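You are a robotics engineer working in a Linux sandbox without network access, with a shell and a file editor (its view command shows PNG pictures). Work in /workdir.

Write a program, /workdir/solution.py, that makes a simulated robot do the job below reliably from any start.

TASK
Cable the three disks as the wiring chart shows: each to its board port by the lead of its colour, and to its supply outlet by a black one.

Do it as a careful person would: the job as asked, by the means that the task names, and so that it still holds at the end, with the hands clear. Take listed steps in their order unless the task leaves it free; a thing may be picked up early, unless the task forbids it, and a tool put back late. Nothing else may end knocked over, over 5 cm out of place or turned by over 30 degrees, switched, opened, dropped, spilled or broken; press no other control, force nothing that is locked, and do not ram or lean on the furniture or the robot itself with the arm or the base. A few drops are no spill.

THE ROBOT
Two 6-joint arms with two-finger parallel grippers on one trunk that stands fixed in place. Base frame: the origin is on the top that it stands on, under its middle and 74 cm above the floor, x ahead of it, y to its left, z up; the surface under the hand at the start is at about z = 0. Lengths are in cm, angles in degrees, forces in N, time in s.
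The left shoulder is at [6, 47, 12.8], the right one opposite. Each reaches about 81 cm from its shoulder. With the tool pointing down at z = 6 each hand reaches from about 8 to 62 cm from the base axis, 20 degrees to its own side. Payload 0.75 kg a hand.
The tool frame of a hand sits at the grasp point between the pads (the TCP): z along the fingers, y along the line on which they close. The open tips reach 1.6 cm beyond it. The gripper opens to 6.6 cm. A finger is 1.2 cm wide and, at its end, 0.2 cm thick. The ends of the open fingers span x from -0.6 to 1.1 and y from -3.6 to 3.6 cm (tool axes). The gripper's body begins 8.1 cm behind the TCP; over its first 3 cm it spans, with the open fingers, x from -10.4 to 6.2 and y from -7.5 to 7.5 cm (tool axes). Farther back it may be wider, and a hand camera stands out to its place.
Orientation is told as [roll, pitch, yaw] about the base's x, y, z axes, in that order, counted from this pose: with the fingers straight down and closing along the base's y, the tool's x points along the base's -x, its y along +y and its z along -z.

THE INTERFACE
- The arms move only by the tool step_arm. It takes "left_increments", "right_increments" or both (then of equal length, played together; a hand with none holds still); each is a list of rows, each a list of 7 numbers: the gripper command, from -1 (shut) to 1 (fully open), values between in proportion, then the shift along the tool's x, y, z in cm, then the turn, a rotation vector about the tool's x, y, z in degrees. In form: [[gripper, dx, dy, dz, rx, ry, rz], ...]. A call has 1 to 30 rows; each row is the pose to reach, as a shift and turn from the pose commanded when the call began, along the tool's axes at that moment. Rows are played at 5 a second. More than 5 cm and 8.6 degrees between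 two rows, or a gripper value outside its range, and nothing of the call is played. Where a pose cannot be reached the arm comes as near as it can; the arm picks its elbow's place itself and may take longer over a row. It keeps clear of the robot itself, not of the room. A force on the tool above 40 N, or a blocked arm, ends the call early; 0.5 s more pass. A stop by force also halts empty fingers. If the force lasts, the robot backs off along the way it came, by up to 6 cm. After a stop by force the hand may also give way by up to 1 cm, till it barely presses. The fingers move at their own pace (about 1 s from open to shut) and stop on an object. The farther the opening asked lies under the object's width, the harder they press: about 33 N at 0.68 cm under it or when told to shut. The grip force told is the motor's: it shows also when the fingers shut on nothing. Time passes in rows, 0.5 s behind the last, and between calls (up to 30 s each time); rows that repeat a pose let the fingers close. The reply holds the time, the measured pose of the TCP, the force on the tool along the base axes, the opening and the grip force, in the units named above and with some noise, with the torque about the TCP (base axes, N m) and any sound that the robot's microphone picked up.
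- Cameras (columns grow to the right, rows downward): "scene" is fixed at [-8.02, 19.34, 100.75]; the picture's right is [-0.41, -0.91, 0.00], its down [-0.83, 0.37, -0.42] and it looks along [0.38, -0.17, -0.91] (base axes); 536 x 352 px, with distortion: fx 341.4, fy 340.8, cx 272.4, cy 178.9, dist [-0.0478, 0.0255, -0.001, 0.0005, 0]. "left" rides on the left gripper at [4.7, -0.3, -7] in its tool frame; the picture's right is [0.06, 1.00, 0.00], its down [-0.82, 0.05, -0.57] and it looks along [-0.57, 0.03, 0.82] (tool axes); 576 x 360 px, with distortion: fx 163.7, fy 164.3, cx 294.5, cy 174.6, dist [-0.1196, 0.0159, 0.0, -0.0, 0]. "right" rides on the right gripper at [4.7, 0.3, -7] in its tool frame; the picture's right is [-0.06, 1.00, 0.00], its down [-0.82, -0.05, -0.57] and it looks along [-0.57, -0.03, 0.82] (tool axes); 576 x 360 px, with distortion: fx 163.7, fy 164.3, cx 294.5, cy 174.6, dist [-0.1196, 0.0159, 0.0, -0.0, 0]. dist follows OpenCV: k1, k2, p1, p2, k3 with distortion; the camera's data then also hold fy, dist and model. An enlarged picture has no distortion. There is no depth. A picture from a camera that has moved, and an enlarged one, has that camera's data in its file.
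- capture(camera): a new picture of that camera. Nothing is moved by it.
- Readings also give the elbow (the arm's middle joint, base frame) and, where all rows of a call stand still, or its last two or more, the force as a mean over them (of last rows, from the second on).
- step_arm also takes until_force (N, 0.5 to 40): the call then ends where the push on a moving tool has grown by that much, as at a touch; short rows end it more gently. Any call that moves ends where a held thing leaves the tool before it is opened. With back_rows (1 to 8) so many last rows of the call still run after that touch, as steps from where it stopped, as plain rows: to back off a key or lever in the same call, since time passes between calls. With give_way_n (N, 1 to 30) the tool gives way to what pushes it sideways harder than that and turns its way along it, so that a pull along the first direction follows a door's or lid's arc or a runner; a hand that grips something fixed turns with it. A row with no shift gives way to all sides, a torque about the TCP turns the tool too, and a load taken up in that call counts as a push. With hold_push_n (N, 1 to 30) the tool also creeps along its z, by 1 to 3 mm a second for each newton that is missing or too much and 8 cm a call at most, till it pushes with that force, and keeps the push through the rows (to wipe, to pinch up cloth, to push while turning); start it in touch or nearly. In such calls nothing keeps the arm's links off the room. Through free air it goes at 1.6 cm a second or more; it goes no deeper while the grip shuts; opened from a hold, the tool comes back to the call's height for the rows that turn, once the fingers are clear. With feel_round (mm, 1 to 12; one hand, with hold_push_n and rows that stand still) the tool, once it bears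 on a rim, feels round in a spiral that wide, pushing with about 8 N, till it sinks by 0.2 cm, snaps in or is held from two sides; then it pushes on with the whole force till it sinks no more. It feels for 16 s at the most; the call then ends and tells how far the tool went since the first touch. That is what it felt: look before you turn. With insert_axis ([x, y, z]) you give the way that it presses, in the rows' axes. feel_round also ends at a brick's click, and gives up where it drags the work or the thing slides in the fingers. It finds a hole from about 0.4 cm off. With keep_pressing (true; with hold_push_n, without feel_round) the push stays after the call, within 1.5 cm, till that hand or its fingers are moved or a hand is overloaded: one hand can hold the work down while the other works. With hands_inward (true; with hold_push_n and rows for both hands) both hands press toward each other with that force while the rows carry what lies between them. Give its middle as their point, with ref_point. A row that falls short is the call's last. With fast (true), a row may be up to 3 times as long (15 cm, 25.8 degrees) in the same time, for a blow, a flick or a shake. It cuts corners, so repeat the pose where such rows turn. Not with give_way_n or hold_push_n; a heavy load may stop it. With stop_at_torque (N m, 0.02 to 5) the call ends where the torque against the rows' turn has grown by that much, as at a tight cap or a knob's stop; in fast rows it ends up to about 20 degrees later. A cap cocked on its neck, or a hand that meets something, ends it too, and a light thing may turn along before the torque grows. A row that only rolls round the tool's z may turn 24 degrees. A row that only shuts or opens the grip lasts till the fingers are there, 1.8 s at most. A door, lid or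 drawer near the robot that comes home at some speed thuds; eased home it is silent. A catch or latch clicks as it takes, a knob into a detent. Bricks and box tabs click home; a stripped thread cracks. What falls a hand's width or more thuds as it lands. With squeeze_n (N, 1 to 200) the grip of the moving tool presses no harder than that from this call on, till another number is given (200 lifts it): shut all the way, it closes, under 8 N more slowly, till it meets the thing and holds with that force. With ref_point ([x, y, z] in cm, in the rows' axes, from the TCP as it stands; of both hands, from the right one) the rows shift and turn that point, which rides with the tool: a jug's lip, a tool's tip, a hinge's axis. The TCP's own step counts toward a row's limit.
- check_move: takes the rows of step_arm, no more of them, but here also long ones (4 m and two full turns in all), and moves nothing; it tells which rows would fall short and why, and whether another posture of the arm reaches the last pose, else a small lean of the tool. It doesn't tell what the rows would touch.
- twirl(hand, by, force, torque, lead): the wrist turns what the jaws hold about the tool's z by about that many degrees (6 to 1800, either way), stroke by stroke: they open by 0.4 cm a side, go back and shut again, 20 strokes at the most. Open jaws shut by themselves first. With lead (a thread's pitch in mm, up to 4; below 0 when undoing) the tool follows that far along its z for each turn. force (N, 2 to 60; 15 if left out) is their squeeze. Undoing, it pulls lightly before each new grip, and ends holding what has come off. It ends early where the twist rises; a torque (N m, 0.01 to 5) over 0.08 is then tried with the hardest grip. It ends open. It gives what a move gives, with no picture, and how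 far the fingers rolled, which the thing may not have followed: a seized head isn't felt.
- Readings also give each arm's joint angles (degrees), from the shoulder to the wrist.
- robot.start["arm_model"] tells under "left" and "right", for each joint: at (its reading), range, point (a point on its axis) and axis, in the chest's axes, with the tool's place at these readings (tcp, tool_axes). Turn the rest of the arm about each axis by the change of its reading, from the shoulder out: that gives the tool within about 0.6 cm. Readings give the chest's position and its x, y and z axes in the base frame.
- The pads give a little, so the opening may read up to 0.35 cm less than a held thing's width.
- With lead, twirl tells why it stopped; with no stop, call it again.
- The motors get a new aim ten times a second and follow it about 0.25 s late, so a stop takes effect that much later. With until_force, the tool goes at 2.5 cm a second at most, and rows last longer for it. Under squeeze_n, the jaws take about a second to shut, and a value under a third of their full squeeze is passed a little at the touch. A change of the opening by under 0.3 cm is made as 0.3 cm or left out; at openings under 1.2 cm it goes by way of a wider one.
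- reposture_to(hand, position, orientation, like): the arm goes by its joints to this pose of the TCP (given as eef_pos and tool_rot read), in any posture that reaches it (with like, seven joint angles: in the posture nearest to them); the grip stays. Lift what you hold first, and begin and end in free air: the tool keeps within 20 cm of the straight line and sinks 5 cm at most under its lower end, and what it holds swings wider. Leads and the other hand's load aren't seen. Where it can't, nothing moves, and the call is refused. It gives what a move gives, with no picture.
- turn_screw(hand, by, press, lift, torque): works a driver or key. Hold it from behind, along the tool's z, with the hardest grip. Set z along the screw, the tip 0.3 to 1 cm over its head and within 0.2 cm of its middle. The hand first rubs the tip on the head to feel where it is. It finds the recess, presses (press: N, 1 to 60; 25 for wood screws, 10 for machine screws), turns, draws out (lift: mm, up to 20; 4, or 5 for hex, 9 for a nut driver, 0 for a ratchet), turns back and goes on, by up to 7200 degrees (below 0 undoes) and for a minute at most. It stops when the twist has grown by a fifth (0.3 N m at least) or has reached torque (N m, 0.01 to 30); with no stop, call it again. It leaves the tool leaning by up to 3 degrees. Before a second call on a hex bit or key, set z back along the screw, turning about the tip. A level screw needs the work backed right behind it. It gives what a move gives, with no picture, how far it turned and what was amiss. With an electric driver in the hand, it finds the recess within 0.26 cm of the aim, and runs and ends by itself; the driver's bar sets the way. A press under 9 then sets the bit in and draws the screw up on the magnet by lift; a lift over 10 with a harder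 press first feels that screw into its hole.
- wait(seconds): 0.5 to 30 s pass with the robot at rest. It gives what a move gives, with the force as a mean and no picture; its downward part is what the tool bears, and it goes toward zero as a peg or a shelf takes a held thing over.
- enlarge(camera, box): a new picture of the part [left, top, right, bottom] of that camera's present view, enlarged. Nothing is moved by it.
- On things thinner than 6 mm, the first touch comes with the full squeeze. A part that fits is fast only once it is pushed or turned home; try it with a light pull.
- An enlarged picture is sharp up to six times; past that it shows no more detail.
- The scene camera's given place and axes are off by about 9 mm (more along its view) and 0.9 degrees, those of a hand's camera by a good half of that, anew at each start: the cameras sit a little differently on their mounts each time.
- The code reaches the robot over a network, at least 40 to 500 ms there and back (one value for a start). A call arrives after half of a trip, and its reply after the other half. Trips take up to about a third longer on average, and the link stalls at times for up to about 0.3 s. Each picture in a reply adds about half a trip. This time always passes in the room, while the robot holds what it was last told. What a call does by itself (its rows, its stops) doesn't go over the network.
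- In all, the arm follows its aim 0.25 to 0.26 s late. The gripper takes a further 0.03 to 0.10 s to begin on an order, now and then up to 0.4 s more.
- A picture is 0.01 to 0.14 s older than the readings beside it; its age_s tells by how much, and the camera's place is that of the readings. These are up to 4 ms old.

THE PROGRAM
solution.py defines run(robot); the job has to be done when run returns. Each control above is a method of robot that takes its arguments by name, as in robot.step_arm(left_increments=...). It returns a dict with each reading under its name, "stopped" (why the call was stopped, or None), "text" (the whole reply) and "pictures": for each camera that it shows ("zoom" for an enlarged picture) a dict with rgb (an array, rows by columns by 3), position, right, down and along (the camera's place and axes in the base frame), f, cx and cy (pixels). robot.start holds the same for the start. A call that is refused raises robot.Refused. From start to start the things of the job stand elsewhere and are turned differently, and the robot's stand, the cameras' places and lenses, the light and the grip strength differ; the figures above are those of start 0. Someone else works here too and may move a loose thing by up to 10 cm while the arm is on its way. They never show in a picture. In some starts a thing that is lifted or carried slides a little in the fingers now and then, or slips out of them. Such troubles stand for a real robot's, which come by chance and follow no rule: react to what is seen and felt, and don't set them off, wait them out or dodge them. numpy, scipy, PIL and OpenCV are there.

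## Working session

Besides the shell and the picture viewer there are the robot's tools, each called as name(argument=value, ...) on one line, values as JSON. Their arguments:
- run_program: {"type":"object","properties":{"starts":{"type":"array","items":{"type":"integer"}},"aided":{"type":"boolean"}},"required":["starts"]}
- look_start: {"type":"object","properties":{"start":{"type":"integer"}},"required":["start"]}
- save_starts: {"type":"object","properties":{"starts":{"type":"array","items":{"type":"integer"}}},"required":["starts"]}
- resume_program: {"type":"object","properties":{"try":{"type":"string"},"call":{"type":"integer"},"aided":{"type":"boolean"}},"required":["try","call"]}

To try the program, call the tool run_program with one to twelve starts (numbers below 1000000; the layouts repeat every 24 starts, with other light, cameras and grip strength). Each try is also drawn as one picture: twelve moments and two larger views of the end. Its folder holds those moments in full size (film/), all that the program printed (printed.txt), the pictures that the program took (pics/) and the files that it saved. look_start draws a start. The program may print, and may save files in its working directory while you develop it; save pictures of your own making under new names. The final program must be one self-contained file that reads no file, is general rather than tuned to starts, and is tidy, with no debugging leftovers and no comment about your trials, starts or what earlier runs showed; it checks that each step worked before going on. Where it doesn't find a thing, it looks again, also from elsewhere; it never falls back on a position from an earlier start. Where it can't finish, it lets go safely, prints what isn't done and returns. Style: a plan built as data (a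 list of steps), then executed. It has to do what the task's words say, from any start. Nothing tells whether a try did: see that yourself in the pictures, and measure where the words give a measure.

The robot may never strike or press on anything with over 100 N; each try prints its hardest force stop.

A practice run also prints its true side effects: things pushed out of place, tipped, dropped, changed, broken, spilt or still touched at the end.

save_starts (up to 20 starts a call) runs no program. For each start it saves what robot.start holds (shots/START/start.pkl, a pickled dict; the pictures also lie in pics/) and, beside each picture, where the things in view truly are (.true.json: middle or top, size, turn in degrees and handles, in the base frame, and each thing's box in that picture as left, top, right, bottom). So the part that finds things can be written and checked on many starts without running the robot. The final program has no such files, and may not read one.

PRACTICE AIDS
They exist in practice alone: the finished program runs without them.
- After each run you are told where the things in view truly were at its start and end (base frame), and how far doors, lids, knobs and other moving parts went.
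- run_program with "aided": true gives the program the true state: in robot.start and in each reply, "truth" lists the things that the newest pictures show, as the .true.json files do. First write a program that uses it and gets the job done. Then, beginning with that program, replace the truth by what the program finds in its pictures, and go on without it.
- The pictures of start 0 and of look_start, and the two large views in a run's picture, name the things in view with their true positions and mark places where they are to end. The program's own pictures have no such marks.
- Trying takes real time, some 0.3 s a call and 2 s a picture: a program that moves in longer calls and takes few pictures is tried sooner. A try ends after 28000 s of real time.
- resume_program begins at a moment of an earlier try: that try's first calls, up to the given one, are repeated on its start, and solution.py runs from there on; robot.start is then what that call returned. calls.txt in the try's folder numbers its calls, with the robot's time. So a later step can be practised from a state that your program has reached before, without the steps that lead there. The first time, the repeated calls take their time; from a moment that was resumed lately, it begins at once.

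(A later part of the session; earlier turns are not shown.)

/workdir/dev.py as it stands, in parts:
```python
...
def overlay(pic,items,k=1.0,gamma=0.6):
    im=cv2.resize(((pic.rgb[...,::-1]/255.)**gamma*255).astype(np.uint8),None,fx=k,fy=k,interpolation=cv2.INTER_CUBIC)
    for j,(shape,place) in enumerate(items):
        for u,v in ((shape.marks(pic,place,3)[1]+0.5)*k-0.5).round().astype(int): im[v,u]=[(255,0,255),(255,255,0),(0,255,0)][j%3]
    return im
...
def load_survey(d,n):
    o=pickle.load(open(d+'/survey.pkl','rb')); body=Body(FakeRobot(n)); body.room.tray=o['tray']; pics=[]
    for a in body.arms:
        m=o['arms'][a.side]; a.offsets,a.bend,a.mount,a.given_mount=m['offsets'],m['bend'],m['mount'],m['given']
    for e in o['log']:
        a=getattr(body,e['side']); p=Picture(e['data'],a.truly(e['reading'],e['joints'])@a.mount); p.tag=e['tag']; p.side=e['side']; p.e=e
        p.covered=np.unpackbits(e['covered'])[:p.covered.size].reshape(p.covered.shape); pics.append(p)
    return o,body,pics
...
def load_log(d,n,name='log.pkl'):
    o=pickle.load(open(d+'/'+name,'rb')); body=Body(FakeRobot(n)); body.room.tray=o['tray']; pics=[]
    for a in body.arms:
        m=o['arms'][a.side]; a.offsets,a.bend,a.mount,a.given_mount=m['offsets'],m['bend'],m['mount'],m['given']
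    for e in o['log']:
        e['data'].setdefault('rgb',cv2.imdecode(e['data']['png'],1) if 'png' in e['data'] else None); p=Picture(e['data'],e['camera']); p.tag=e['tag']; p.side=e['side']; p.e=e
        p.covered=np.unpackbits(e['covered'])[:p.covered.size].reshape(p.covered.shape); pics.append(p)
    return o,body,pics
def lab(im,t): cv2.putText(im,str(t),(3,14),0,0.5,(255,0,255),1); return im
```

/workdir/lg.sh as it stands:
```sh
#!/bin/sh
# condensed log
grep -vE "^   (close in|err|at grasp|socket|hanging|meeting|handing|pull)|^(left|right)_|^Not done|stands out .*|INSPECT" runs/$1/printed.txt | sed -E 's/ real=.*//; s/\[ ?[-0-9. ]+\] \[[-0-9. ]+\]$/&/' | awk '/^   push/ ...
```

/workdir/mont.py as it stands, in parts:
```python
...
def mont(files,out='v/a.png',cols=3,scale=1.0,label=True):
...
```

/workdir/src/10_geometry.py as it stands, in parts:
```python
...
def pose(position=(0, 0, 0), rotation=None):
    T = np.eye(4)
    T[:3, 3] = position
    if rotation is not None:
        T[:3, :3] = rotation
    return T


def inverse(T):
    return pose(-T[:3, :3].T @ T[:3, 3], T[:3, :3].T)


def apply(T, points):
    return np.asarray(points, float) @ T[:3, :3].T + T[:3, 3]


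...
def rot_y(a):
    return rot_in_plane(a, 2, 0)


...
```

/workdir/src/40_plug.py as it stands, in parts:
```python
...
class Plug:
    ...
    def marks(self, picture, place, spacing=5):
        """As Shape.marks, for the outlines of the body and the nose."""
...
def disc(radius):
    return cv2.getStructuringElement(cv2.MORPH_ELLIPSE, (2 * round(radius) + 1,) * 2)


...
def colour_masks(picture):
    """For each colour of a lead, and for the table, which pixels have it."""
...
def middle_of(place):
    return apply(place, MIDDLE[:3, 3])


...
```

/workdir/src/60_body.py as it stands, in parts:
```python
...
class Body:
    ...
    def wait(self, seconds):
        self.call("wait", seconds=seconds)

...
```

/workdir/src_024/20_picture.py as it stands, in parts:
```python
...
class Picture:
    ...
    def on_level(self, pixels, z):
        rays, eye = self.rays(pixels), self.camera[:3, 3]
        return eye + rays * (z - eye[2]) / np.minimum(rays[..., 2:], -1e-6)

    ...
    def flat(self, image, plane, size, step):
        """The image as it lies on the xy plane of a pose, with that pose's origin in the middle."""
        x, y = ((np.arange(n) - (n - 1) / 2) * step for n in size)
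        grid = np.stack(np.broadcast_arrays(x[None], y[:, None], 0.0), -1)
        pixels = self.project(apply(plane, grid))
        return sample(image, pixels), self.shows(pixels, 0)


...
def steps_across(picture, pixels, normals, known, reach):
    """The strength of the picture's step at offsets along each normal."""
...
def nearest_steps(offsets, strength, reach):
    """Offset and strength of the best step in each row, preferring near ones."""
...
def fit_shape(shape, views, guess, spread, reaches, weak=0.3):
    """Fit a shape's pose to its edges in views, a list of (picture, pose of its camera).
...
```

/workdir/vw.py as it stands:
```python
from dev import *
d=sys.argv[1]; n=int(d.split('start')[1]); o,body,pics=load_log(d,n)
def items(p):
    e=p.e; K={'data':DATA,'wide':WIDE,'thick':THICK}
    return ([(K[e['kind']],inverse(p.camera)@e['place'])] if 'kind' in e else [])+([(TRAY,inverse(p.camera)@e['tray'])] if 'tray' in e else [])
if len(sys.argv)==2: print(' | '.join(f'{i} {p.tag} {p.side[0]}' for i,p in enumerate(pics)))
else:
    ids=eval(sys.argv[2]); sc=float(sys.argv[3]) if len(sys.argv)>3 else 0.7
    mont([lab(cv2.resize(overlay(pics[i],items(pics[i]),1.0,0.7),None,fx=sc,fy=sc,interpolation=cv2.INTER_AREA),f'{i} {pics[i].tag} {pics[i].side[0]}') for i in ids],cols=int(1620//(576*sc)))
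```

resume_program(try="025_start4", call=187, aided=true)

```text
start 4: the program ran to its end; ended at 396 s after 5 calls; force stops 1, the hardest at 40 N; side effects: rig black3 lead b is still touched; rig yellow lead is still touched; rig black3 lead is still touched; picture: runs/026_start4/film.png
truly, at the start (base frame, cm): red data lead middle [21.3, 17.5, 0.2]; red data plug middle [18.1, 8.6, 0.4], turned 85.0 degrees; red data plug middle [22.8, 8.1, 0.4], turned 85.0 degrees; black power lead middle [18.0, -24.4, 0.3]; black power plug middle [13.1, -16.3, 0.4], turned -73.0 degrees; black power plug middle [17.7, -14.9, 0.6], turned -73.0 degrees; yellow data lead middle [31.2, 34.0, 0.2]; yellow data plug middle [28.3, 24.9, 0.4], turned 93.0 degrees; yellow data plug middle [32.9, 26.1, 0.4], turned 73.0 degrees; black power lead middle [30.5, -33.7, 0.3]; black power plug middle [30.4, -24.2, 0.4], turned -104.0 degrees; black power plug middle [35.1, -25.3, 0.6], turned -104.0 degrees; blue data lead middle [48.8, 31.4, 0.2]; blue data plug middle [45.1, 22.6, 0.4], turned 82.0 degrees; blue data plug middle [49.9, 22.0, 0.4], turned 82.0 degrees; black power lead middle [45.8, -30.7, 0.3]
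truly, at the end (base frame, cm): red data lead middle [21.3, 17.5, 0.2]; red data plug middle [18.1, 8.6, 0.4], turned 85.0 degrees; red data plug middle [22.8, 8.1, 0.4], turned 85.0 degrees; black power lead middle [18.0, -24.4, 0.3]; black power plug middle [13.1, -16.3, 0.4], turned -73.0 degrees; black power plug middle [17.7, -14.9, 0.6], turned -73.0 degrees; yellow data lead middle [40.2, 5.1, 14.7]; yellow data plug middle [45.7, 2.4, 12.8], turned -180.0 degrees; yellow data plug middle [36.9, 8.9, 3.4], turned -1.0 degrees; black power lead middle [30.5, -33.7, 0.3]; black power plug middle [30.4, -24.2, 0.4], turned -104.0 degrees; black power plug middle [35.1, -25.3, 0.6], turned -104.0 degrees; blue data lead middle [48.8, 31.4, 0.2]; blue data plug middle [45.1, 22.6, 0.4], turned 82.0 degrees; blue data plug middle [49.9, 22.0, 0.4], turned 82.0 degrees; black power lead middle [41.5, -5.9, 25.2]
t: 396.1
left_eef_pos: [45.48, -1.46, 15.15]
left_tool_rot: [3.3, -49.5, -4.7]
left_contact_force: [-2.7, 6.8, -3.0]
left_mean force: [-2.39, 7.05, -2.13]
left_torque: [-0.31, 0.05, -0.28]
left_gripper_width: 3.08
left_grasp_force: 0.1
left_joint angles: [63.3, 41.3, 0.0, 55.1, 131.9, -65.4, -106.2]
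left_elbow: [16.92, 25.3, 31.42]
right_eef_pos: [34.9, -14.18, 24.39]
right_tool_rot: [-5.9, -50.8, 62.0]
right_contact_force: [1.4, 0.7, 0.6]
right_mean force: [1.24, 0.42, 0.72]
right_torque: [0.02, 0.08, 0.0]
right_gripper_width: 1.48
right_grasp_force: 32.9
right_joint angles: [45.5, -13.1, 0.0, 115.4, 15.1, 27.7, -23.9]
right_elbow: [5.29, -47.69, 43.39]
chest position: [0.01, -0.01, 12.78]
chest axes: [[1.0, 0.0, 0.0], [0.0, 1.0, 0.0], [0.0, 0.0, 1.0]]
stops so far: 1, the hardest at 40 N
```

```bash
cd /workdir && ls runs/026_start4/pics runs/026_start4/film | head -30; cat mont.py; python3 -c "
import cv2,glob
from mont import mont
fs=sorted(glob.glob('runs/026_start4/pics/*.png'))[-4:]
print(fs)
mont([cv2.resize(((cv2.imread(f)/255.)**0.6*255).astype('uint8'),(800,510)) for f in fs],cols=2)"
```

```text
runs/026_start4/film:
00_0s.png
01_17s.png
02_45s.png
03_70s.png
04_99s.png
05_122s.png
06_160s.png
07_192s.png
08_240s.png
09_282s.png
10_358s.png
11_396s.png

runs/026_start4/pics:
225_scene.json
225_scene.png
226_left.json
226_left.png
227_right.json
227_right.png
228_zoom.json
228_zoom.png
import sys,cv2,numpy as np
def mont(files,out='v/a.png',cols=3,scale=1.0,label=True):
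    ims=[cv2.imread(f) if isinstance(f,str) else f for f in files]
    ims=[cv2.resize(i,None,fx=scale,fy=scale,interpolation=cv2.INTER_CUBIC if scale>1 else cv2.INTER_AREA) for i in ims]
    H=max(i.shape[0] for i in ims); W=max(i.shape[1] for i in ims)
    rows=(len(ims)+cols-1)//cols
    M=np.zeros((rows*H,cols*W,3),np.uint8)
    for k,i in enumerate(ims):
        M[k//cols*H:k//cols*H+i.shape[0],k%cols*W:k%cols*W+i.shape[1]]=i
        if label and isinstance(files[k],str): cv2.putText(M,files[k].split('/')[-1][:-4],(k%cols*W+3,k//cols*H+14),0,0.45,(255,0,255),1)
    cv2.imwrite(out,M)
if __name__=='__main__':
    mont(sys.argv[3:],cols=int(sys.argv[1]),scale=float(sys.argv[2]))
['runs/026_start4/pics/225_scene.png', 'runs/026_start4/pics/226_left.png', 'runs/026_start4/pics/227_right.png', 'runs/026_start4/pics/228_zoom.png']
```

View /workdir/v/a.png

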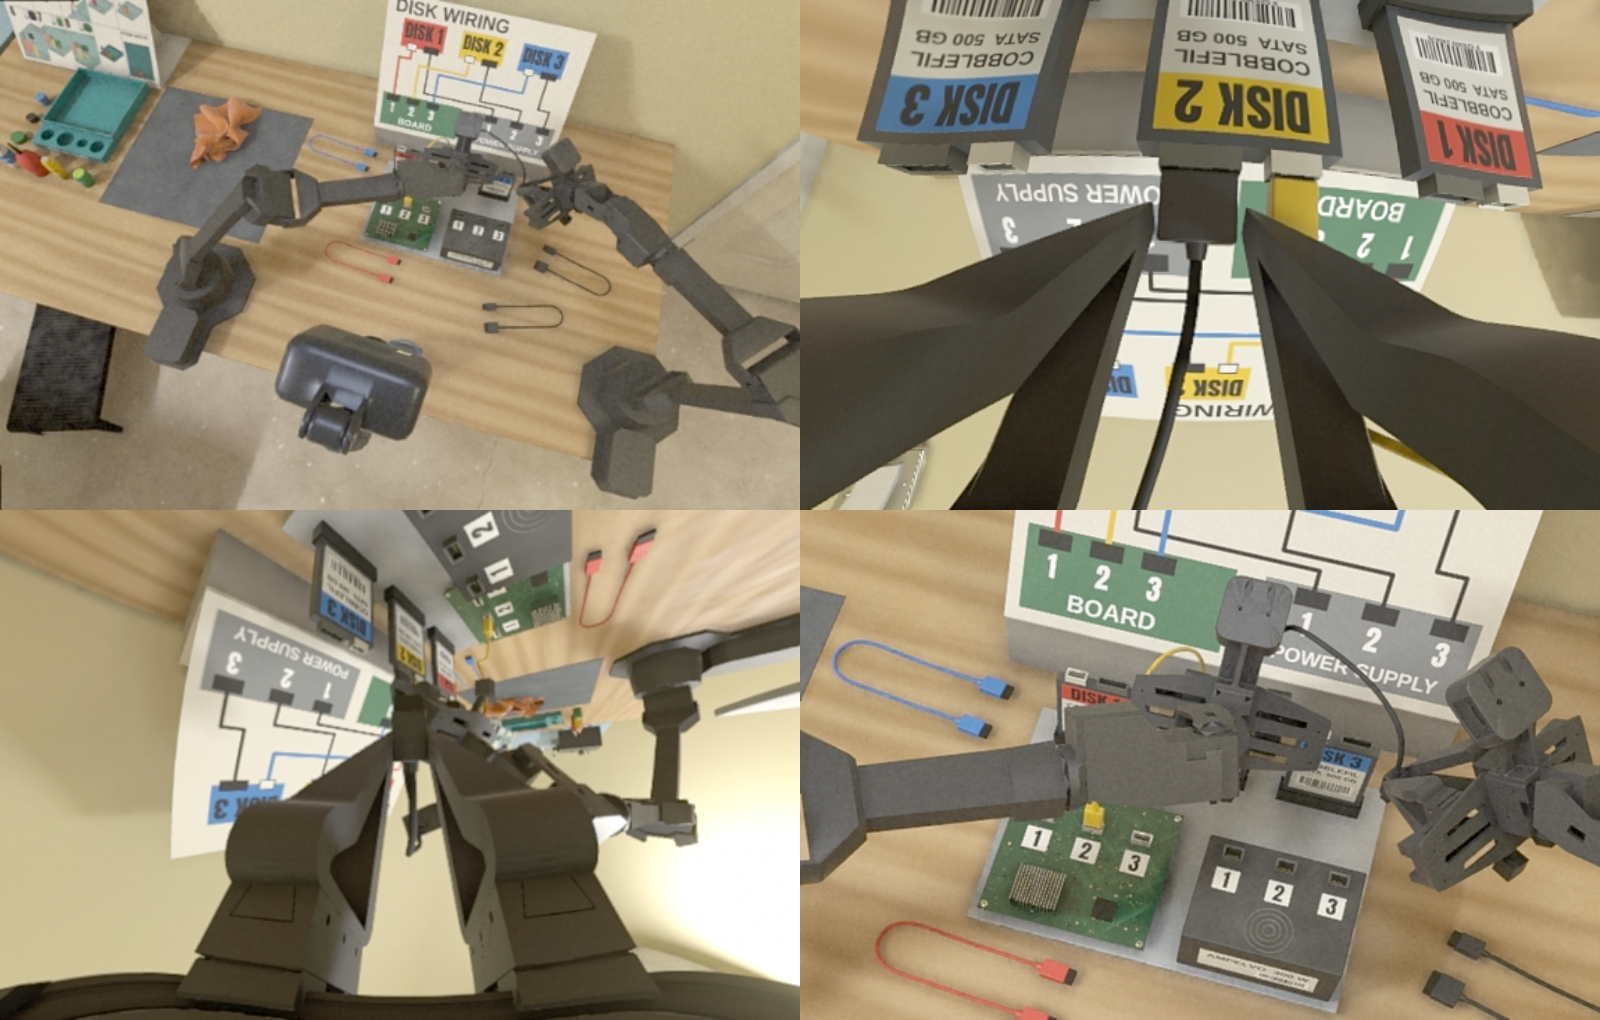

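```bash
cd /workdir && cat > solution.py <<'E'
import numpy as np
def run(robot):
    for c in ('left','right'):
        robot.capture(camera=c)
    robot.enlarge(camera='scene',box=[250,60,390,152])
    robot.enlarge(camera='right',box=[220,80,420,240])
    r=robot.wait(seconds=0.5); print(r['text'][:400])
E
cat > l4.sh <<'E'
#!/bin/sh
cd /workdir; python3 -c "
import cv2,glob,sys
from mont import mont
fs=sorted(glob.glob('runs/$1/pics/*.png'))[-${2:-4}:]
mont([cv2.resize(((cv2.imread(f)/255.)**0.6*255).astype('uint8'),(${3:-700},int(${3:-700}*0.64))) for f in fs],cols=${4:-2})"
E
chmod +x l4.sh
```

```text
(no output)
```

resume_program(try="025_start4", call=189, aided=false)

```text
start 4: the program ran to its end; ended at 401 s after 5 calls; force stops 1, the hardest at 40 N; side effects: rig black3 lead b is still touched; rig black3 lead is still touched; picture: runs/027_start4/film.png
truly, at the start (base frame, cm): red data lead middle [21.3, 17.5, 0.2]; red data plug middle [18.1, 8.6, 0.4], turned 85.0 degrees; red data plug middle [22.8, 8.1, 0.4], turned 85.0 degrees; black power lead middle [18.0, -24.4, 0.3]; black power plug middle [13.1, -16.3, 0.4], turned -73.0 degrees; black power plug middle [17.7, -14.9, 0.6], turned -73.0 degrees; yellow data lead middle [31.2, 34.0, 0.2]; yellow data plug middle [28.3, 24.9, 0.4], turned 93.0 degrees; yellow data plug middle [32.9, 26.1, 0.4], turned 73.0 degrees; black power lead middle [30.5, -33.7, 0.3]; black power plug middle [30.4, -24.2, 0.4], turned -104.0 degrees; black power plug middle [35.1, -25.3, 0.6], turned -104.0 degrees; blue data lead middle [48.8, 31.4, 0.2]; blue data plug middle [45.1, 22.6, 0.4], turned 82.0 degrees; blue data plug middle [49.9, 22.0, 0.4], turned 82.0 degrees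; black power lead middle [45.8, -30.7, 0.3]
truly, at the end (base frame, cm): red data lead middle [21.3, 17.5, 0.2]; red data plug middle [18.1, 8.6, 0.4], turned 85.0 degrees; red data plug middle [22.8, 8.1, 0.4], turned 85.0 degrees; black power lead middle [18.0, -24.4, 0.3]; black power plug middle [13.1, -16.3, 0.4], turned -73.0 degrees; black power plug middle [17.7, -14.9, 0.6], turned -73.0 degrees; yellow data lead middle [39.8, 5.1, 15.1]; yellow data plug middle [45.7, 2.4, 12.8], turned -180.0 degrees; yellow data plug middle [36.9, 8.9, 3.4], turned -1.0 degrees; black power lead middle [30.5, -33.7, 0.3]; black power plug middle [30.4, -24.2, 0.4], turned -104.0 degrees; black power plug middle [35.1, -25.3, 0.6], turned -104.0 degrees; blue data lead middle [48.8, 31.4, 0.2]; blue data plug middle [45.1, 22.6, 0.4], turned 82.0 degrees; blue data plug middle [49.9, 22.0, 0.4], turned 82.0 degrees; black power lead middle [43.4, -5.6, 24.7]
t: 400.6
left_eef_pos: [47.04, -2.01, 26.4]
left_tool_rot: [-22.0, -64.1, 13.0]
left_contact_force: [-7.4, 12.1, -5.3]
left_mean force: [-7.55, 11.97, -6.16]
left_torque: [0.03, -0.15, -0.07]
left_gripper_width: 3.08
left_grasp_force: 0.2
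left_joint angles: [63.0, 32.1, 0.0, 58.9, 118.9, -55.1, -96.3]
left_elbow: [15.5, 28.3, 35.11]
right_eef_pos: [34.97, -14.15, 24.45]
right_tool_rot: [-5.9, -51.
```

```bash
cd /workdir && ./l4.sh 027_start4
```

```text
(no output)
```

View /workdir/v/a.png

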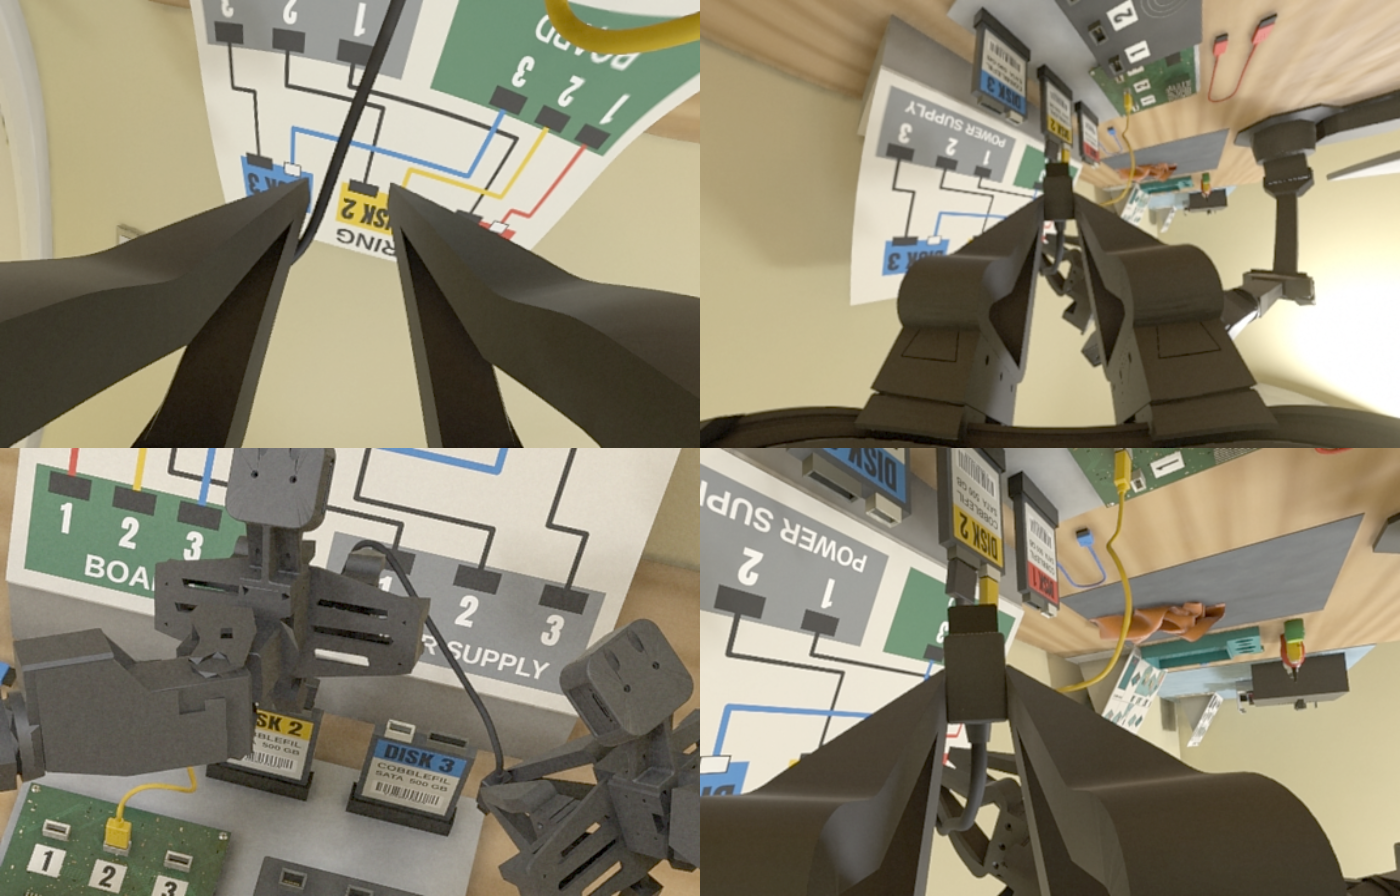

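```bash
cd /workdir && python3 vw.py runs/025_start1 | cut -c1-900; ./lg.sh 025_start1 | head -20 | cut -c1-220; python3 vw.py runs/025_start12 | cut -c1-900
```

```text
0  r | 1  r | 2  r | 3  r | 4  r | 5  r | 6  r | 7  r | 8  r | 9  r | 10  r | 11  l | 12  l | 13  l | 14  l | 15  l | 16  l | 17  l | 18  l | 19  l | 20  l | 21  r | 22 scan l | 23 scan l | 24 scan l | 25 scan r | 26 scan r | 27 scan r | 28 pick l | 29 pick l | 30 pick l | 31 pick l | 32 take r | 33 take r | 34 take r | 35 take r | 36 take r | 37 plug_in r | 38 plug_in r | 39 plug_in r | 40 plug_in l | 41 plug_in l | 42 plug_in l | 43 plug_in l | 44 plug_in l | 45 plug_in l | 46 plug_in l | 47 plug_in l | 48 plug_in l | 49 pick r | 50 pick r | 51 pick r | 52 hand_over r | 53 hand_over l | 54 hand_over l | 55 hand_over l | 56 hand_over l | 57 take r | 58 take r | 59 take r | 60 take r | 61 take r | 62 plug_in r | 63 plug_in r | 64 plug_in r | 65 plug_in l | 66 plug_in r | 67 plug_in r | 68 plug_in l | 69 take r | 70 take r | 71 take r | 72 take r | 73 take l | 74 take r | 75 take r | 76 t

 SCAN t=125
 TRAY [31.16 -6.34 0.06] -1.49
 PICK left board port 2 28 t=125
 hold 1.48 0.95 [-0.02 0.01 0.04 -0.07 -1.55 0.23]
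 TAKE right the data socket of disk 2 32 t=152 SOUND ['heard: thud, thud'] 159.1
 hold 1.48 0.95 [-0.06 -0.01 0.02 0.05 -2.33 -0.04]
 PLUG_IN right the data socket of disk 2 37 t=186
 hold 1.48 1.0 [-0.02 0.01 0.02 0.02 2.01 -0.01]
 spot (0, 0) p4:-0.1,-0.,-0.57 SOUND ['heard: snap'] 227.6 p13:-0.1,-0.01,-0.17 p21:-0.1,-0.04,-0.04 p28:-0.1,-0.03,-0.03
 PLUG_IN left board port 2 40 t=241
 hold 1.46 0.98 [-0.15 -0.01 0.05 0.57 -8.4 0.25]
 spot (0, 0) p4:-0.17,0.01,-0.57 p13:-0.15,0.01,-0.42 p21:-0.15,-0.02,-0.33 p28:-0.15,-0.01,-0.31
the yellow lead from the data socket of disk 2 to board port 2: step_arm was refused: row 1 steps farther than a row can; nothing moved
 hold 1.46 0.94 [-0.06 -0.01 -0.12 -0.16 -3.69 0.02]
 PLUG_IN left board port 2 44 t=272
the yellow lead from the data socket of disk 2 to board port 2: step_arm was refused: row 1 steps farther than a row can; nothing moved
 hold 1.46 0.95 [ 0. 0. -0.02 -0.08 -0.73 -0.19]
 PLUG_IN left board port 2 45 t=279
the yellow lead from the data socket of disk 2 to board port 2: step_arm was refused: row 1 steps farther than a row can; nothing moved
0  r | 1  r | 2  r | 3  r | 4  r | 5  r | 6  r | 7  r | 8  r | 9  r | 10  r | 11  l | 12  l | 13  l | 14  l | 15  l | 16  l | 17  l | 18  l | 19  l | 20  l | 21  r | 22 scan l | 23 scan l | 24 scan l | 25 scan r | 26 scan r | 27 scan r | 28 pick l | 29 pick l | 30 pick l | 31 take r | 32 take r | 33 take r | 34 take r | 35 take r | 36 plug_in r | 37 plug_in r | 38 plug_in r | 39 plug_in r | 40 plug_in r | 41 plug_in r | 42 plug_in l | 43 let_go r | 44 let_go l | 45 let_go r | 46 let_go l | 47 let_go r | 48 let_go l | 49 let_go r | 50 let_go l | 51 let_go r | 52 let_go l | 53 scan r | 54 scan r | 55 scan r | 56 pick r | 57 pick r | 58 pick r | 59 hand_over r | 60 hand_over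 l | 61 hand_over l | 62 hand_over l | 63 hand_over l | 64 take r | 65 take r | 66 take r | 67 take r | 68 take r | 69 plug_in r | 70 plug_in r | 71 plug_in r | 72 hand_over l | 73 hand_over l | 74 hand_over l | 75 unplu
```

```bash
cd /workdir && cat > t15.py <<'E'
from dev import *
ims=[]
for d,n,ids in (('025_start1',1,(23,24,26,27)),('025_start12',12,(23,24,26,27))):
    o,body,pics=load_log('runs/'+d,n)
    for i in ids: ims.append(lab(cv2.resize(overlay(pics[i],[],1.0,0.7),None,fx=0.7,fy=0.7,interpolation=cv2.INTER_AREA),f'{n} {i}'))
mont(ims,cols=4)
E
python3 t15.py
```

```text
(no output)
```

View /workdir/v/a.png

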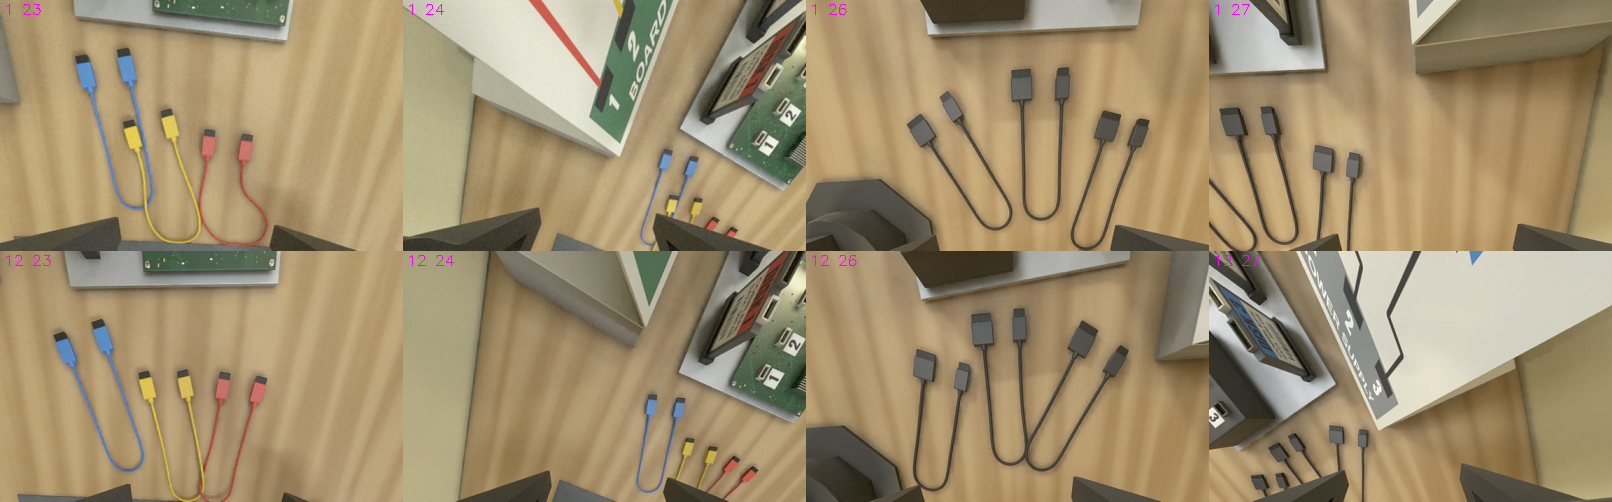

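```bash
cd /workdir && cat > t15.py <<'E'
from dev import *
ims=[]
for n in (9,10,11,17,8,16):
    o,body,pics=load_survey(f'runs/017_start{n}',n)
    sc=[p for p in pics if 'scan' in p.tag or 'table' in p.tag] or pics[-6:]
    # mosaic on the table plane
    W,H=400,620; out=np.zeros((H,W,3),np.float32); best=np.zeros((H,W))
    plane=pose((body.room.tray[0,3]-2,body.room.tray[1,3],0.3),np.array([[-1,0,0],[0,1,0],[0,0,-1.]])) 
    for p in sc:
        im,sh=p.flat(p.rgb.astype(np.float32),plane,(W,H),0.15)
        x,y=((np.arange(k)-(k-1)/2)*0.15 for k in (W,H)); g=apply(plane,np.stack(np.broadcast_arrays(x[None],y[:,None],0.0),-1))
        d=g-p.camera[:3,3]; q=sh*p.f*np.abs(d[...,2])/np.linalg.norm(d,axis=2)**2
        m=q>best; out[m]=im[m]; best[m]=q[m]
    ims.append(lab(np.ascontiguousarray(((out[...,::-1]/255)**0.7*255).astype(np.uint8)),n))
mont(ims[:4],cols=4)
E
python3 t15.py
```

```text
Traceback (most recent call last):
  File "/workdir/t15.py", line 4, in <module>
    o,body,pics=load_survey(f'runs/017_start{n}',n)
                ~~~~~~~~~~~^^^^^^^^^^^^^^^^^^^^^^^^
  File "/workdir/dev.py", line 17, in load_survey
    o=pickle.load(open(d+'/survey.pkl','rb')); body=Body(FakeRobot(n)); body.room.tray=o['tray']; pics=[]
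                  ~~~~^^^^^^^^^^^^^^^^^^^^^^
FileNotFoundError: [Errno 2] No such file or directory: 'runs/017_start17/survey.pkl'
```

View /workdir/v/a.png

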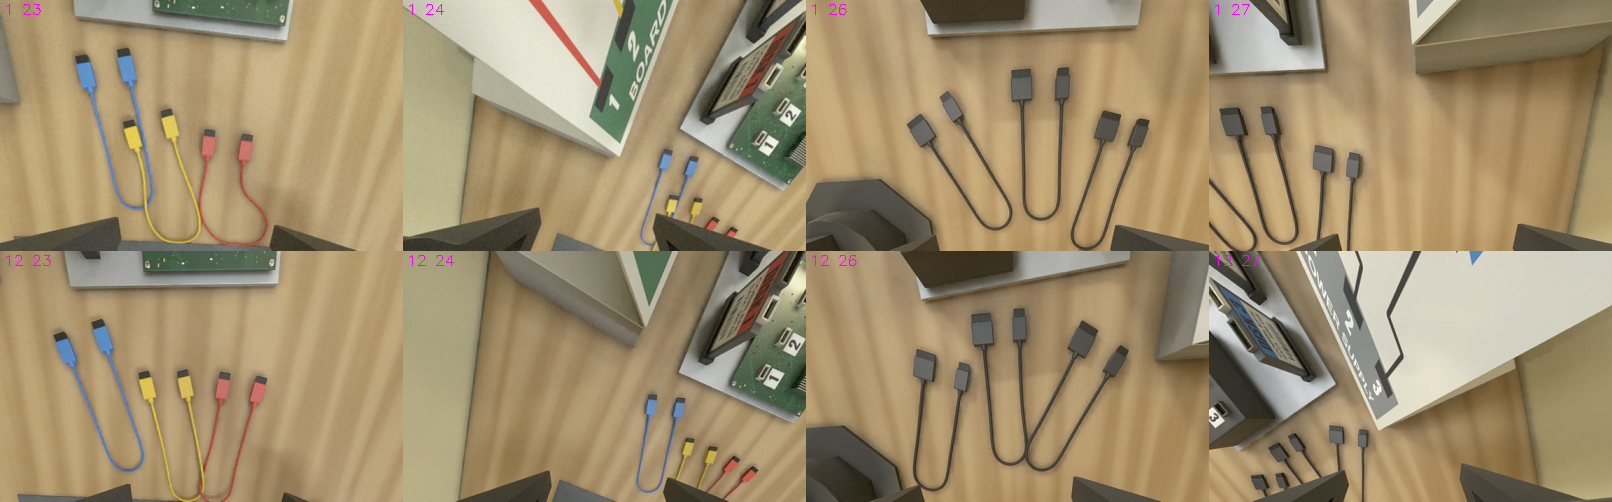

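```bash
cd /workdir && sed -i 's/(9,10,11,17,8,16)/(9,10,11,16)/' t15.py && python3 t15.py && echo ok
```

```text
ok
```

View /workdir/v/a.png

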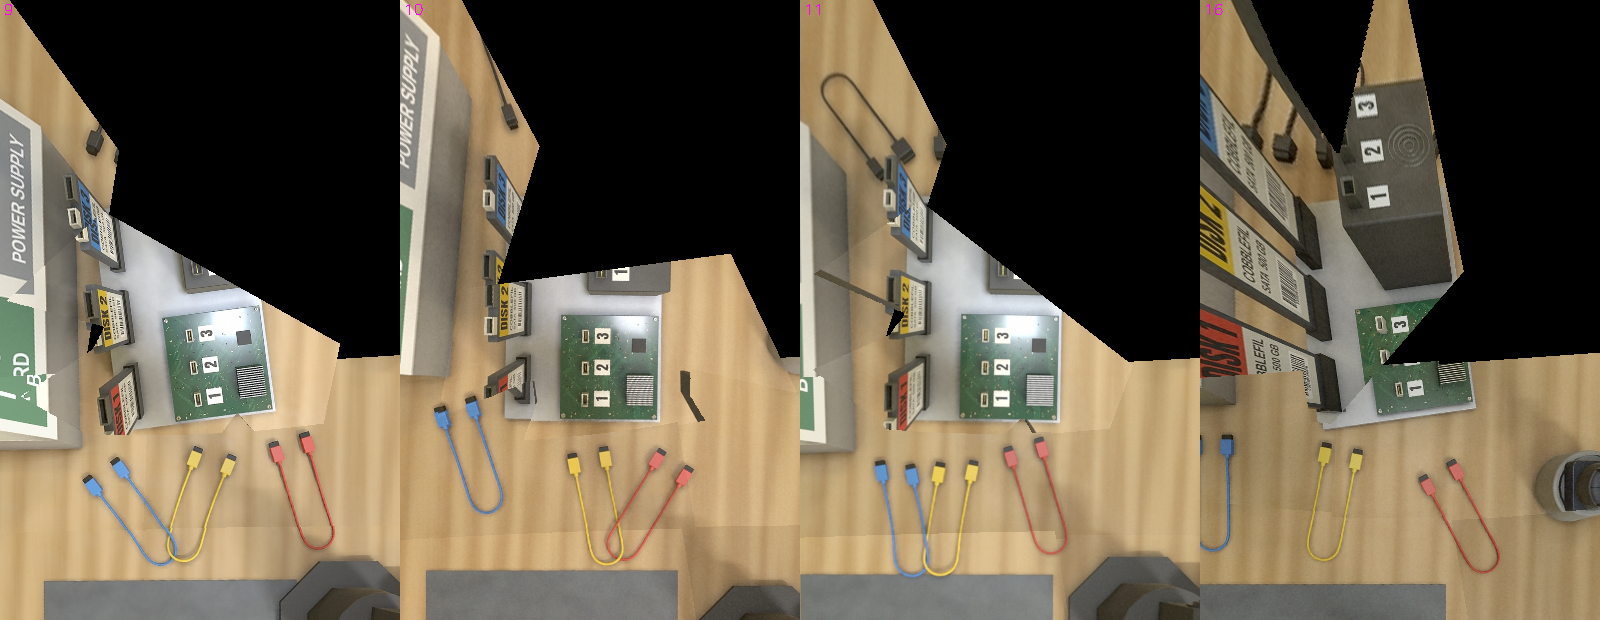

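```bash
cd /workdir && cat > t16.py <<'E'
from dev import *
ims=[]
def add(pics,n):
    best=None
    for p in pics:
        m=colour_masks(p); d=[cv2.dilate(m[c],disc(2)) for c in ('red','yellow','blue')]
        both=(d[1]*(d[0]+d[2]))>0; v,u=np.nonzero(both)
        if len(u):
            g=p.on_level(np.c_[u,v],0.3); loc=apply(inverse(body.room.tray),g); ok=(loc[:,1]>22)&(loc[:,1]<45)&(abs(loc[:,0])<18)&(p.covered[v,u]==0)
            if ok.sum()>20 and (best is None or ok.sum()>best[0]): best=(ok.sum(),p,np.median(g[ok],0))
    if best:
        im,_=best[1].flat(best[1].rgb.astype(np.float32),pose(best[2],np.diag([-1.,1,-1])),(310,400),0.03)
        ims.append(lab(np.ascontiguousarray(im[...,::-1].astype(np.uint8)),n))
for n in (9,10,11):
    o,body,pics=load_survey(f'runs/017_start{n}',n); add(pics[-6:],n)
for n in (1,12):
    o,body,pics=load_log(f'runs/025_start{n}',n); add(pics[22:25],n)
mont(ims,cols=5)
E
python3 t16.py
```

```text
(no output)
```

View /workdir/v/a.png

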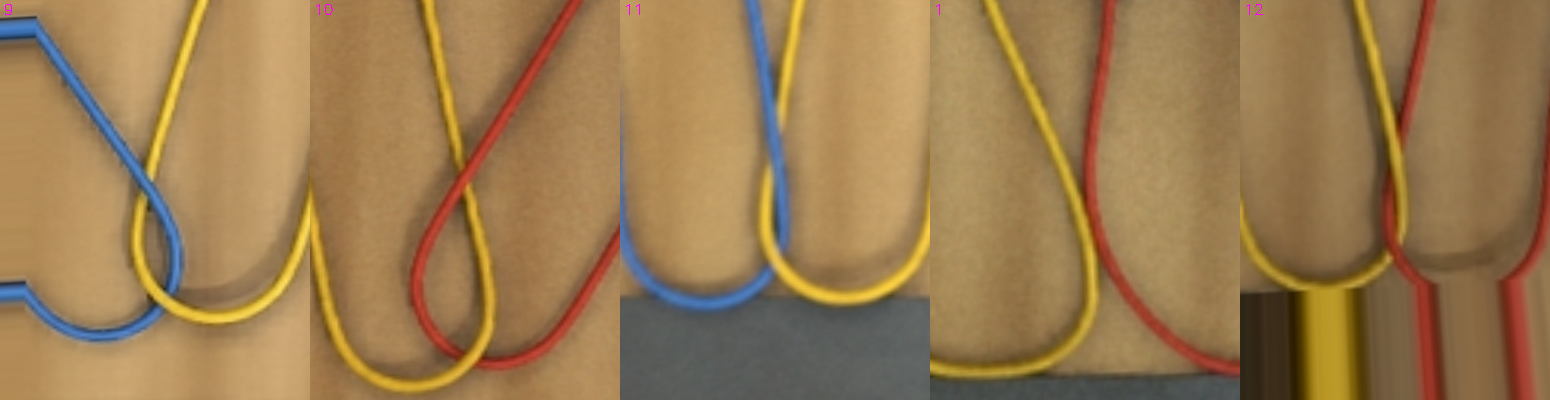

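```bash
cd /workdir && export OMP_NUM_THREADS=1 && cat > t17.py <<'E'
from dev import *
K={'data':DATA,'wide':WIDE,'thick':THICK}
for n in (1,2,6,12,3,7,8,4):
    o,body,pics=load_log(f'runs/025_start{n}',n); s=''
    for i,p in enumerate(pics):
        e=p.e
        if 'kind' in e and not e['sunk']:
            loc=inverse(e['hand'])@e['place']
            if np.linalg.norm(middle_of(loc)-(0.5,0,1.8))<1.6 and e['width']<2.6:
                g=inverse(e['hand'])@e['guess']; sl=lambda T:math.atan2(T[0,2],T[2,2])/DEG
                s+=f" {i}{p.side[0]}{e['kind'][0]}:{sl(g):.0f}>{sl(loc):.0f}({e['share']:.2f})"
    print(n,s)
E
python3 t17.py
```

```text
1  31ld:50>49(0.95) 36rd:50>48(0.95) 37rd:48>50(1.00) 40ld:49>40(0.98) 43ld:40>36(0.94) 44ld:36>36(0.95) 45ld:36>35(0.91) 46ld:35>35(0.92) 47ld:35>34(0.94) 48ld:34>34(0.91) 51rt:50>50(1.00) 52rt:50>49(0.98) 56lt:-165>-149(0.85) 61rw:50>50(0.58) 62rw:50>61(0.73) 64rw:61>61(0.75) 65lt:-149>-149(1.00) 66rw:61>73(0.83) 67rw:73>73(0.85) 68lt:-149>-153(0.97) 73lt:-153>-154(1.00) 80rw:50>42(0.80) 81rw:42>42(0.82) 84lt:-154>-156(0.81) 88rt:50>52(0.99) 89rt:52>53(0.77)
2  30ld:50>49(0.96) 35rd:50>37(0.87) 36ld:49>49(0.99) 39rd:37>49(0.99) 41rd:49>48(1.00) 42rd:48>36(0.99) 44rd:36>37(1.00) 45rd:37>36(0.97) 48rd:36>24(0.64) 49rd:24>19(0.68) 50rd:19>19(0.64) 51rd:19>19(0.65)
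6  30ld:50>49(0.98) 34ld:49>49(0.19) 35ld:49>49(0.23) 51rd:58>55(0.65) 56ld:50>49(0.89) 57ld:49>52(1.00) 60rd:55>65(0.80) 62rd:65>64(0.83) 63rd:64>61(0.79) 68rd:61>56(0.76) 76rw:50>40(0.82) 82lt:50>51(0.67) 83rw:40>40(0.82) 86rw:40>38(0.76) 87lt:51>50(0.94) 88rw:38>37(0.76) 89lt:50>50(0.96) 90rw:37>37(0.76) 91lt:50>50(0.96) 92rw:37>33(0.75) 93lt:50>50(0.97) 94rw:33>36(0.76) 95lt:50>50(0.97) 96rw:36>36(0.77) 97lt:50>50(0.97)
12  30ld:50>51(1.00) 35rd:50>51(0.63) 36rd:51>53(0.81) 40rd:53>53(0.37) 41rd:53>52(0.49) 42ld:51>47(0.99) 43rd:52>47(0.65) 44ld:47>48(0.99) 45rd:47>35(0.61) 46ld:48>48(1.00) 47rd:35>35(0.53) 48ld:48>50(0.82) 49rd:35>24(0.67) 50ld:50>50(0.76) 51rd:24>12(0.55) 52ld:50>51(0.94) 58rt:46>46(0.88) 59rt:46>47(0.97) 63lt:-166>-166(0.94) 68rw:50>49(0.79) 69rw:49>50(0.68) 72lt:-166>-154(0.33) 73lt:-166>-154(0.33) 74lt:-166>-154(0.34)
3  32ld:50>49(0.99) 38rd:50>49(0.99) 39rd:49>50(0.97) 42ld:49>40(0.99) 44ld:40>40(0.97) 45ld:40>40(0.99) 50rt:50>52(0.99) 51rt:52>49(0.98) 54lt:-165>-164(0.87) 60rw:50>51(0.63) 61rw:51>42(0.82) 63rw:42>42(0.77) 64lt:-164>-179(0.34) 65lt:-164>-179(0.57) 66rw:42>42(0.77) 69lt:-179>179(0.80) 73rt:50>48(0.96) 74rt:48>49(0.90)
7  32ld:50>49(1.00) 40rd:49>44(0.83) 41rd:44>45(1.00) 44ld:49>48(0.97) 49rt:50>42(0.97) 50rt:42>42(0.93) 55lt:-165>-165(0.92) 61rw:50>51(0.63) 62rw:51>40(0.80) 64rw:40>40(0.80) 65lt:-165>-177(0.93) 66rw:40>39(0.79) 69lt:-177>-176(0.68) 72rt:50>53(0.99) 73rt:53>41(0.97) 75rt:41>42(0.89) 76rt:42>55(0.72) 78rt:55>42(0.85) 79rt:42>45(0.84)
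8  30ld:50>37(1.00) 36rd:50>38(0.93) 37ld:37>51(0.74) 39ld:51>62(0.80) 40rd:38>48(0.99) 41ld:62>50(0.89) 43ld:50>51(0.92) 44rd:48>51(1.00) 45ld:51>41(0.99) 47ld:41>42(0.94) 48rd:51>50(0.93) 49ld:42>43(1.00) 53rd:50>51(0.86) 59rt:50>50(1.00) 60rt:50>49(0.80) 64lt:-165>-165(0.86) 72rw:49>50(0.54) 73rw:50>47(0.76) 74lt:-165>-165(0.85) 75rw:47>45(0.79) 79lt:-165>-165(0.60) 83rt:50>58(0.99) 84rt:58>67(0.79) 86rt:67>52(0.91) 87rt:52>55(0.89) 90rt:55>66(0.87) 92rt:66>67(0.91) 93rt:67>77(0.89) 94rt:77>76(0.86) 95rt:76>76(0.95) 98lt:-165>-164(0.97) 99lt:-164>-164(0.96) 103rt:50>49(1.00) 104rt:49>50(0.83)
4  30ld:50>51(0.99) 39rd:50>48(0.98) 40rd:48>47(0.95) 43ld:51>46(1.00) 49rt:50>50(1.00) 54lw:50>49(0.81) 55lw:49>48(0.82) 58rt:50>46(0.94) 59rt:46>47(0.89)
```

```bash
cd /workdir && export OMP_NUM_THREADS=1 && cat > t18.py <<'E'
from dev import *
K={'data':DATA,'wide':WIDE,'thick':THICK}
ims=[]
for n,i in ((8,30),(2,35),(3,42),(3,61),(7,49),(1,62)):
    o,body,pics=load_log(f'runs/025_start{n}',n); p=pics[i]; e=p.e; kind=K[e['kind']]
    loc=inverse(e['hand'])@e['place']; s0=math.atan2(loc[0,2],loc[2,2])/DEG; out=[]; fits={}
    for sl in range(30,72,4):
        g=e['place']@MIDDLE@pose(rotation=rot_y((sl-s0)*DEG))@inverse(MIDDLE)
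        T,sh=fit_shape(kind,[(p,p.camera)],g,np.array([0.3,0.2,0.3,3*DEG,0.01*DEG,2*DEG]),(6,5,4,3,2,2))
        pts,px,nr,kn,_=kind.marks(p,inverse(p.camera)@T); off,st=nearest_steps(*steps_across(p,px,nr,kn,3),3); ok=st>0.3
        out.append(f'{sl}:{sh:.2f}/{np.sqrt(np.minimum(off[ok]**2,1).mean()):.2f}'); fits[sl]=T
    print(n,i,round(s0),'f',round(p.f),' '.join(out))
    ims.append(lab(overlay(p,[(kind,inverse(p.camera)@e['place']),(kind,inverse(p.camera)@fits[50])],1.5,0.6)[60:480,190:700].copy(),f'{n} {i}'))
mont(ims,cols=3)
E
python3 t18.py
```

```text
8 30 37 f 663 30:0.71/0.63 34:0.93/0.46 38:1.00/0.39 42:0.90/0.40 46:0.64/0.37 50:0.63/0.46 54:0.60/0.48 58:0.53/0.59 62:0.55/0.60 66:0.57/0.58 70:0.60/0.53
2 35 37 f 732 30:0.56/0.62 34:0.80/0.54 38:0.86/0.49 42:0.88/0.41 46:0.67/0.32 50:0.65/0.44 54:0.73/0.38 58:0.67/0.43 62:0.61/0.50 66:0.62/0.52 70:0.53/0.58
3 42 40 f 640 30:0.63/0.68 34:0.86/0.51 38:0.94/0.46 42:1.00/0.40 46:0.98/0.33 50:0.72/0.40 54:0.62/0.62 58:0.77/0.49 62:0.79/0.62 66:0.61/0.64 70:0.76/0.46
3 61 42 f 683 30:0.42/0.59 34:0.44/0.59 38:0.76/0.44 42:0.83/0.48 46:0.66/0.63 50:0.65/0.56 54:0.72/0.51 58:0.69/0.55 62:0.58/0.57 66:0.52/0.54 70:0.50/0.55
7 49 42 f 630 30:0.45/0.75 34:0.74/0.62 38:0.86/0.56 42:0.98/0.40 46:1.00/0.28 50:0.84/0.44 54:0.69/0.51 58:0.64/0.50 62:0.58/0.54 66:0.50/0.60 70:0.61/0.60
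1 62 61 f 624 30:0.39/0.55 34:0.73/0.48 38:0.73/0.59 42:0.74/0.66 46:0.71/0.67 50:0.71/0.61 54:0.72/0.56 58:0.71/0.59 62:0.73/0.63 66:0.67/0.70 70:0.70/0.64
```

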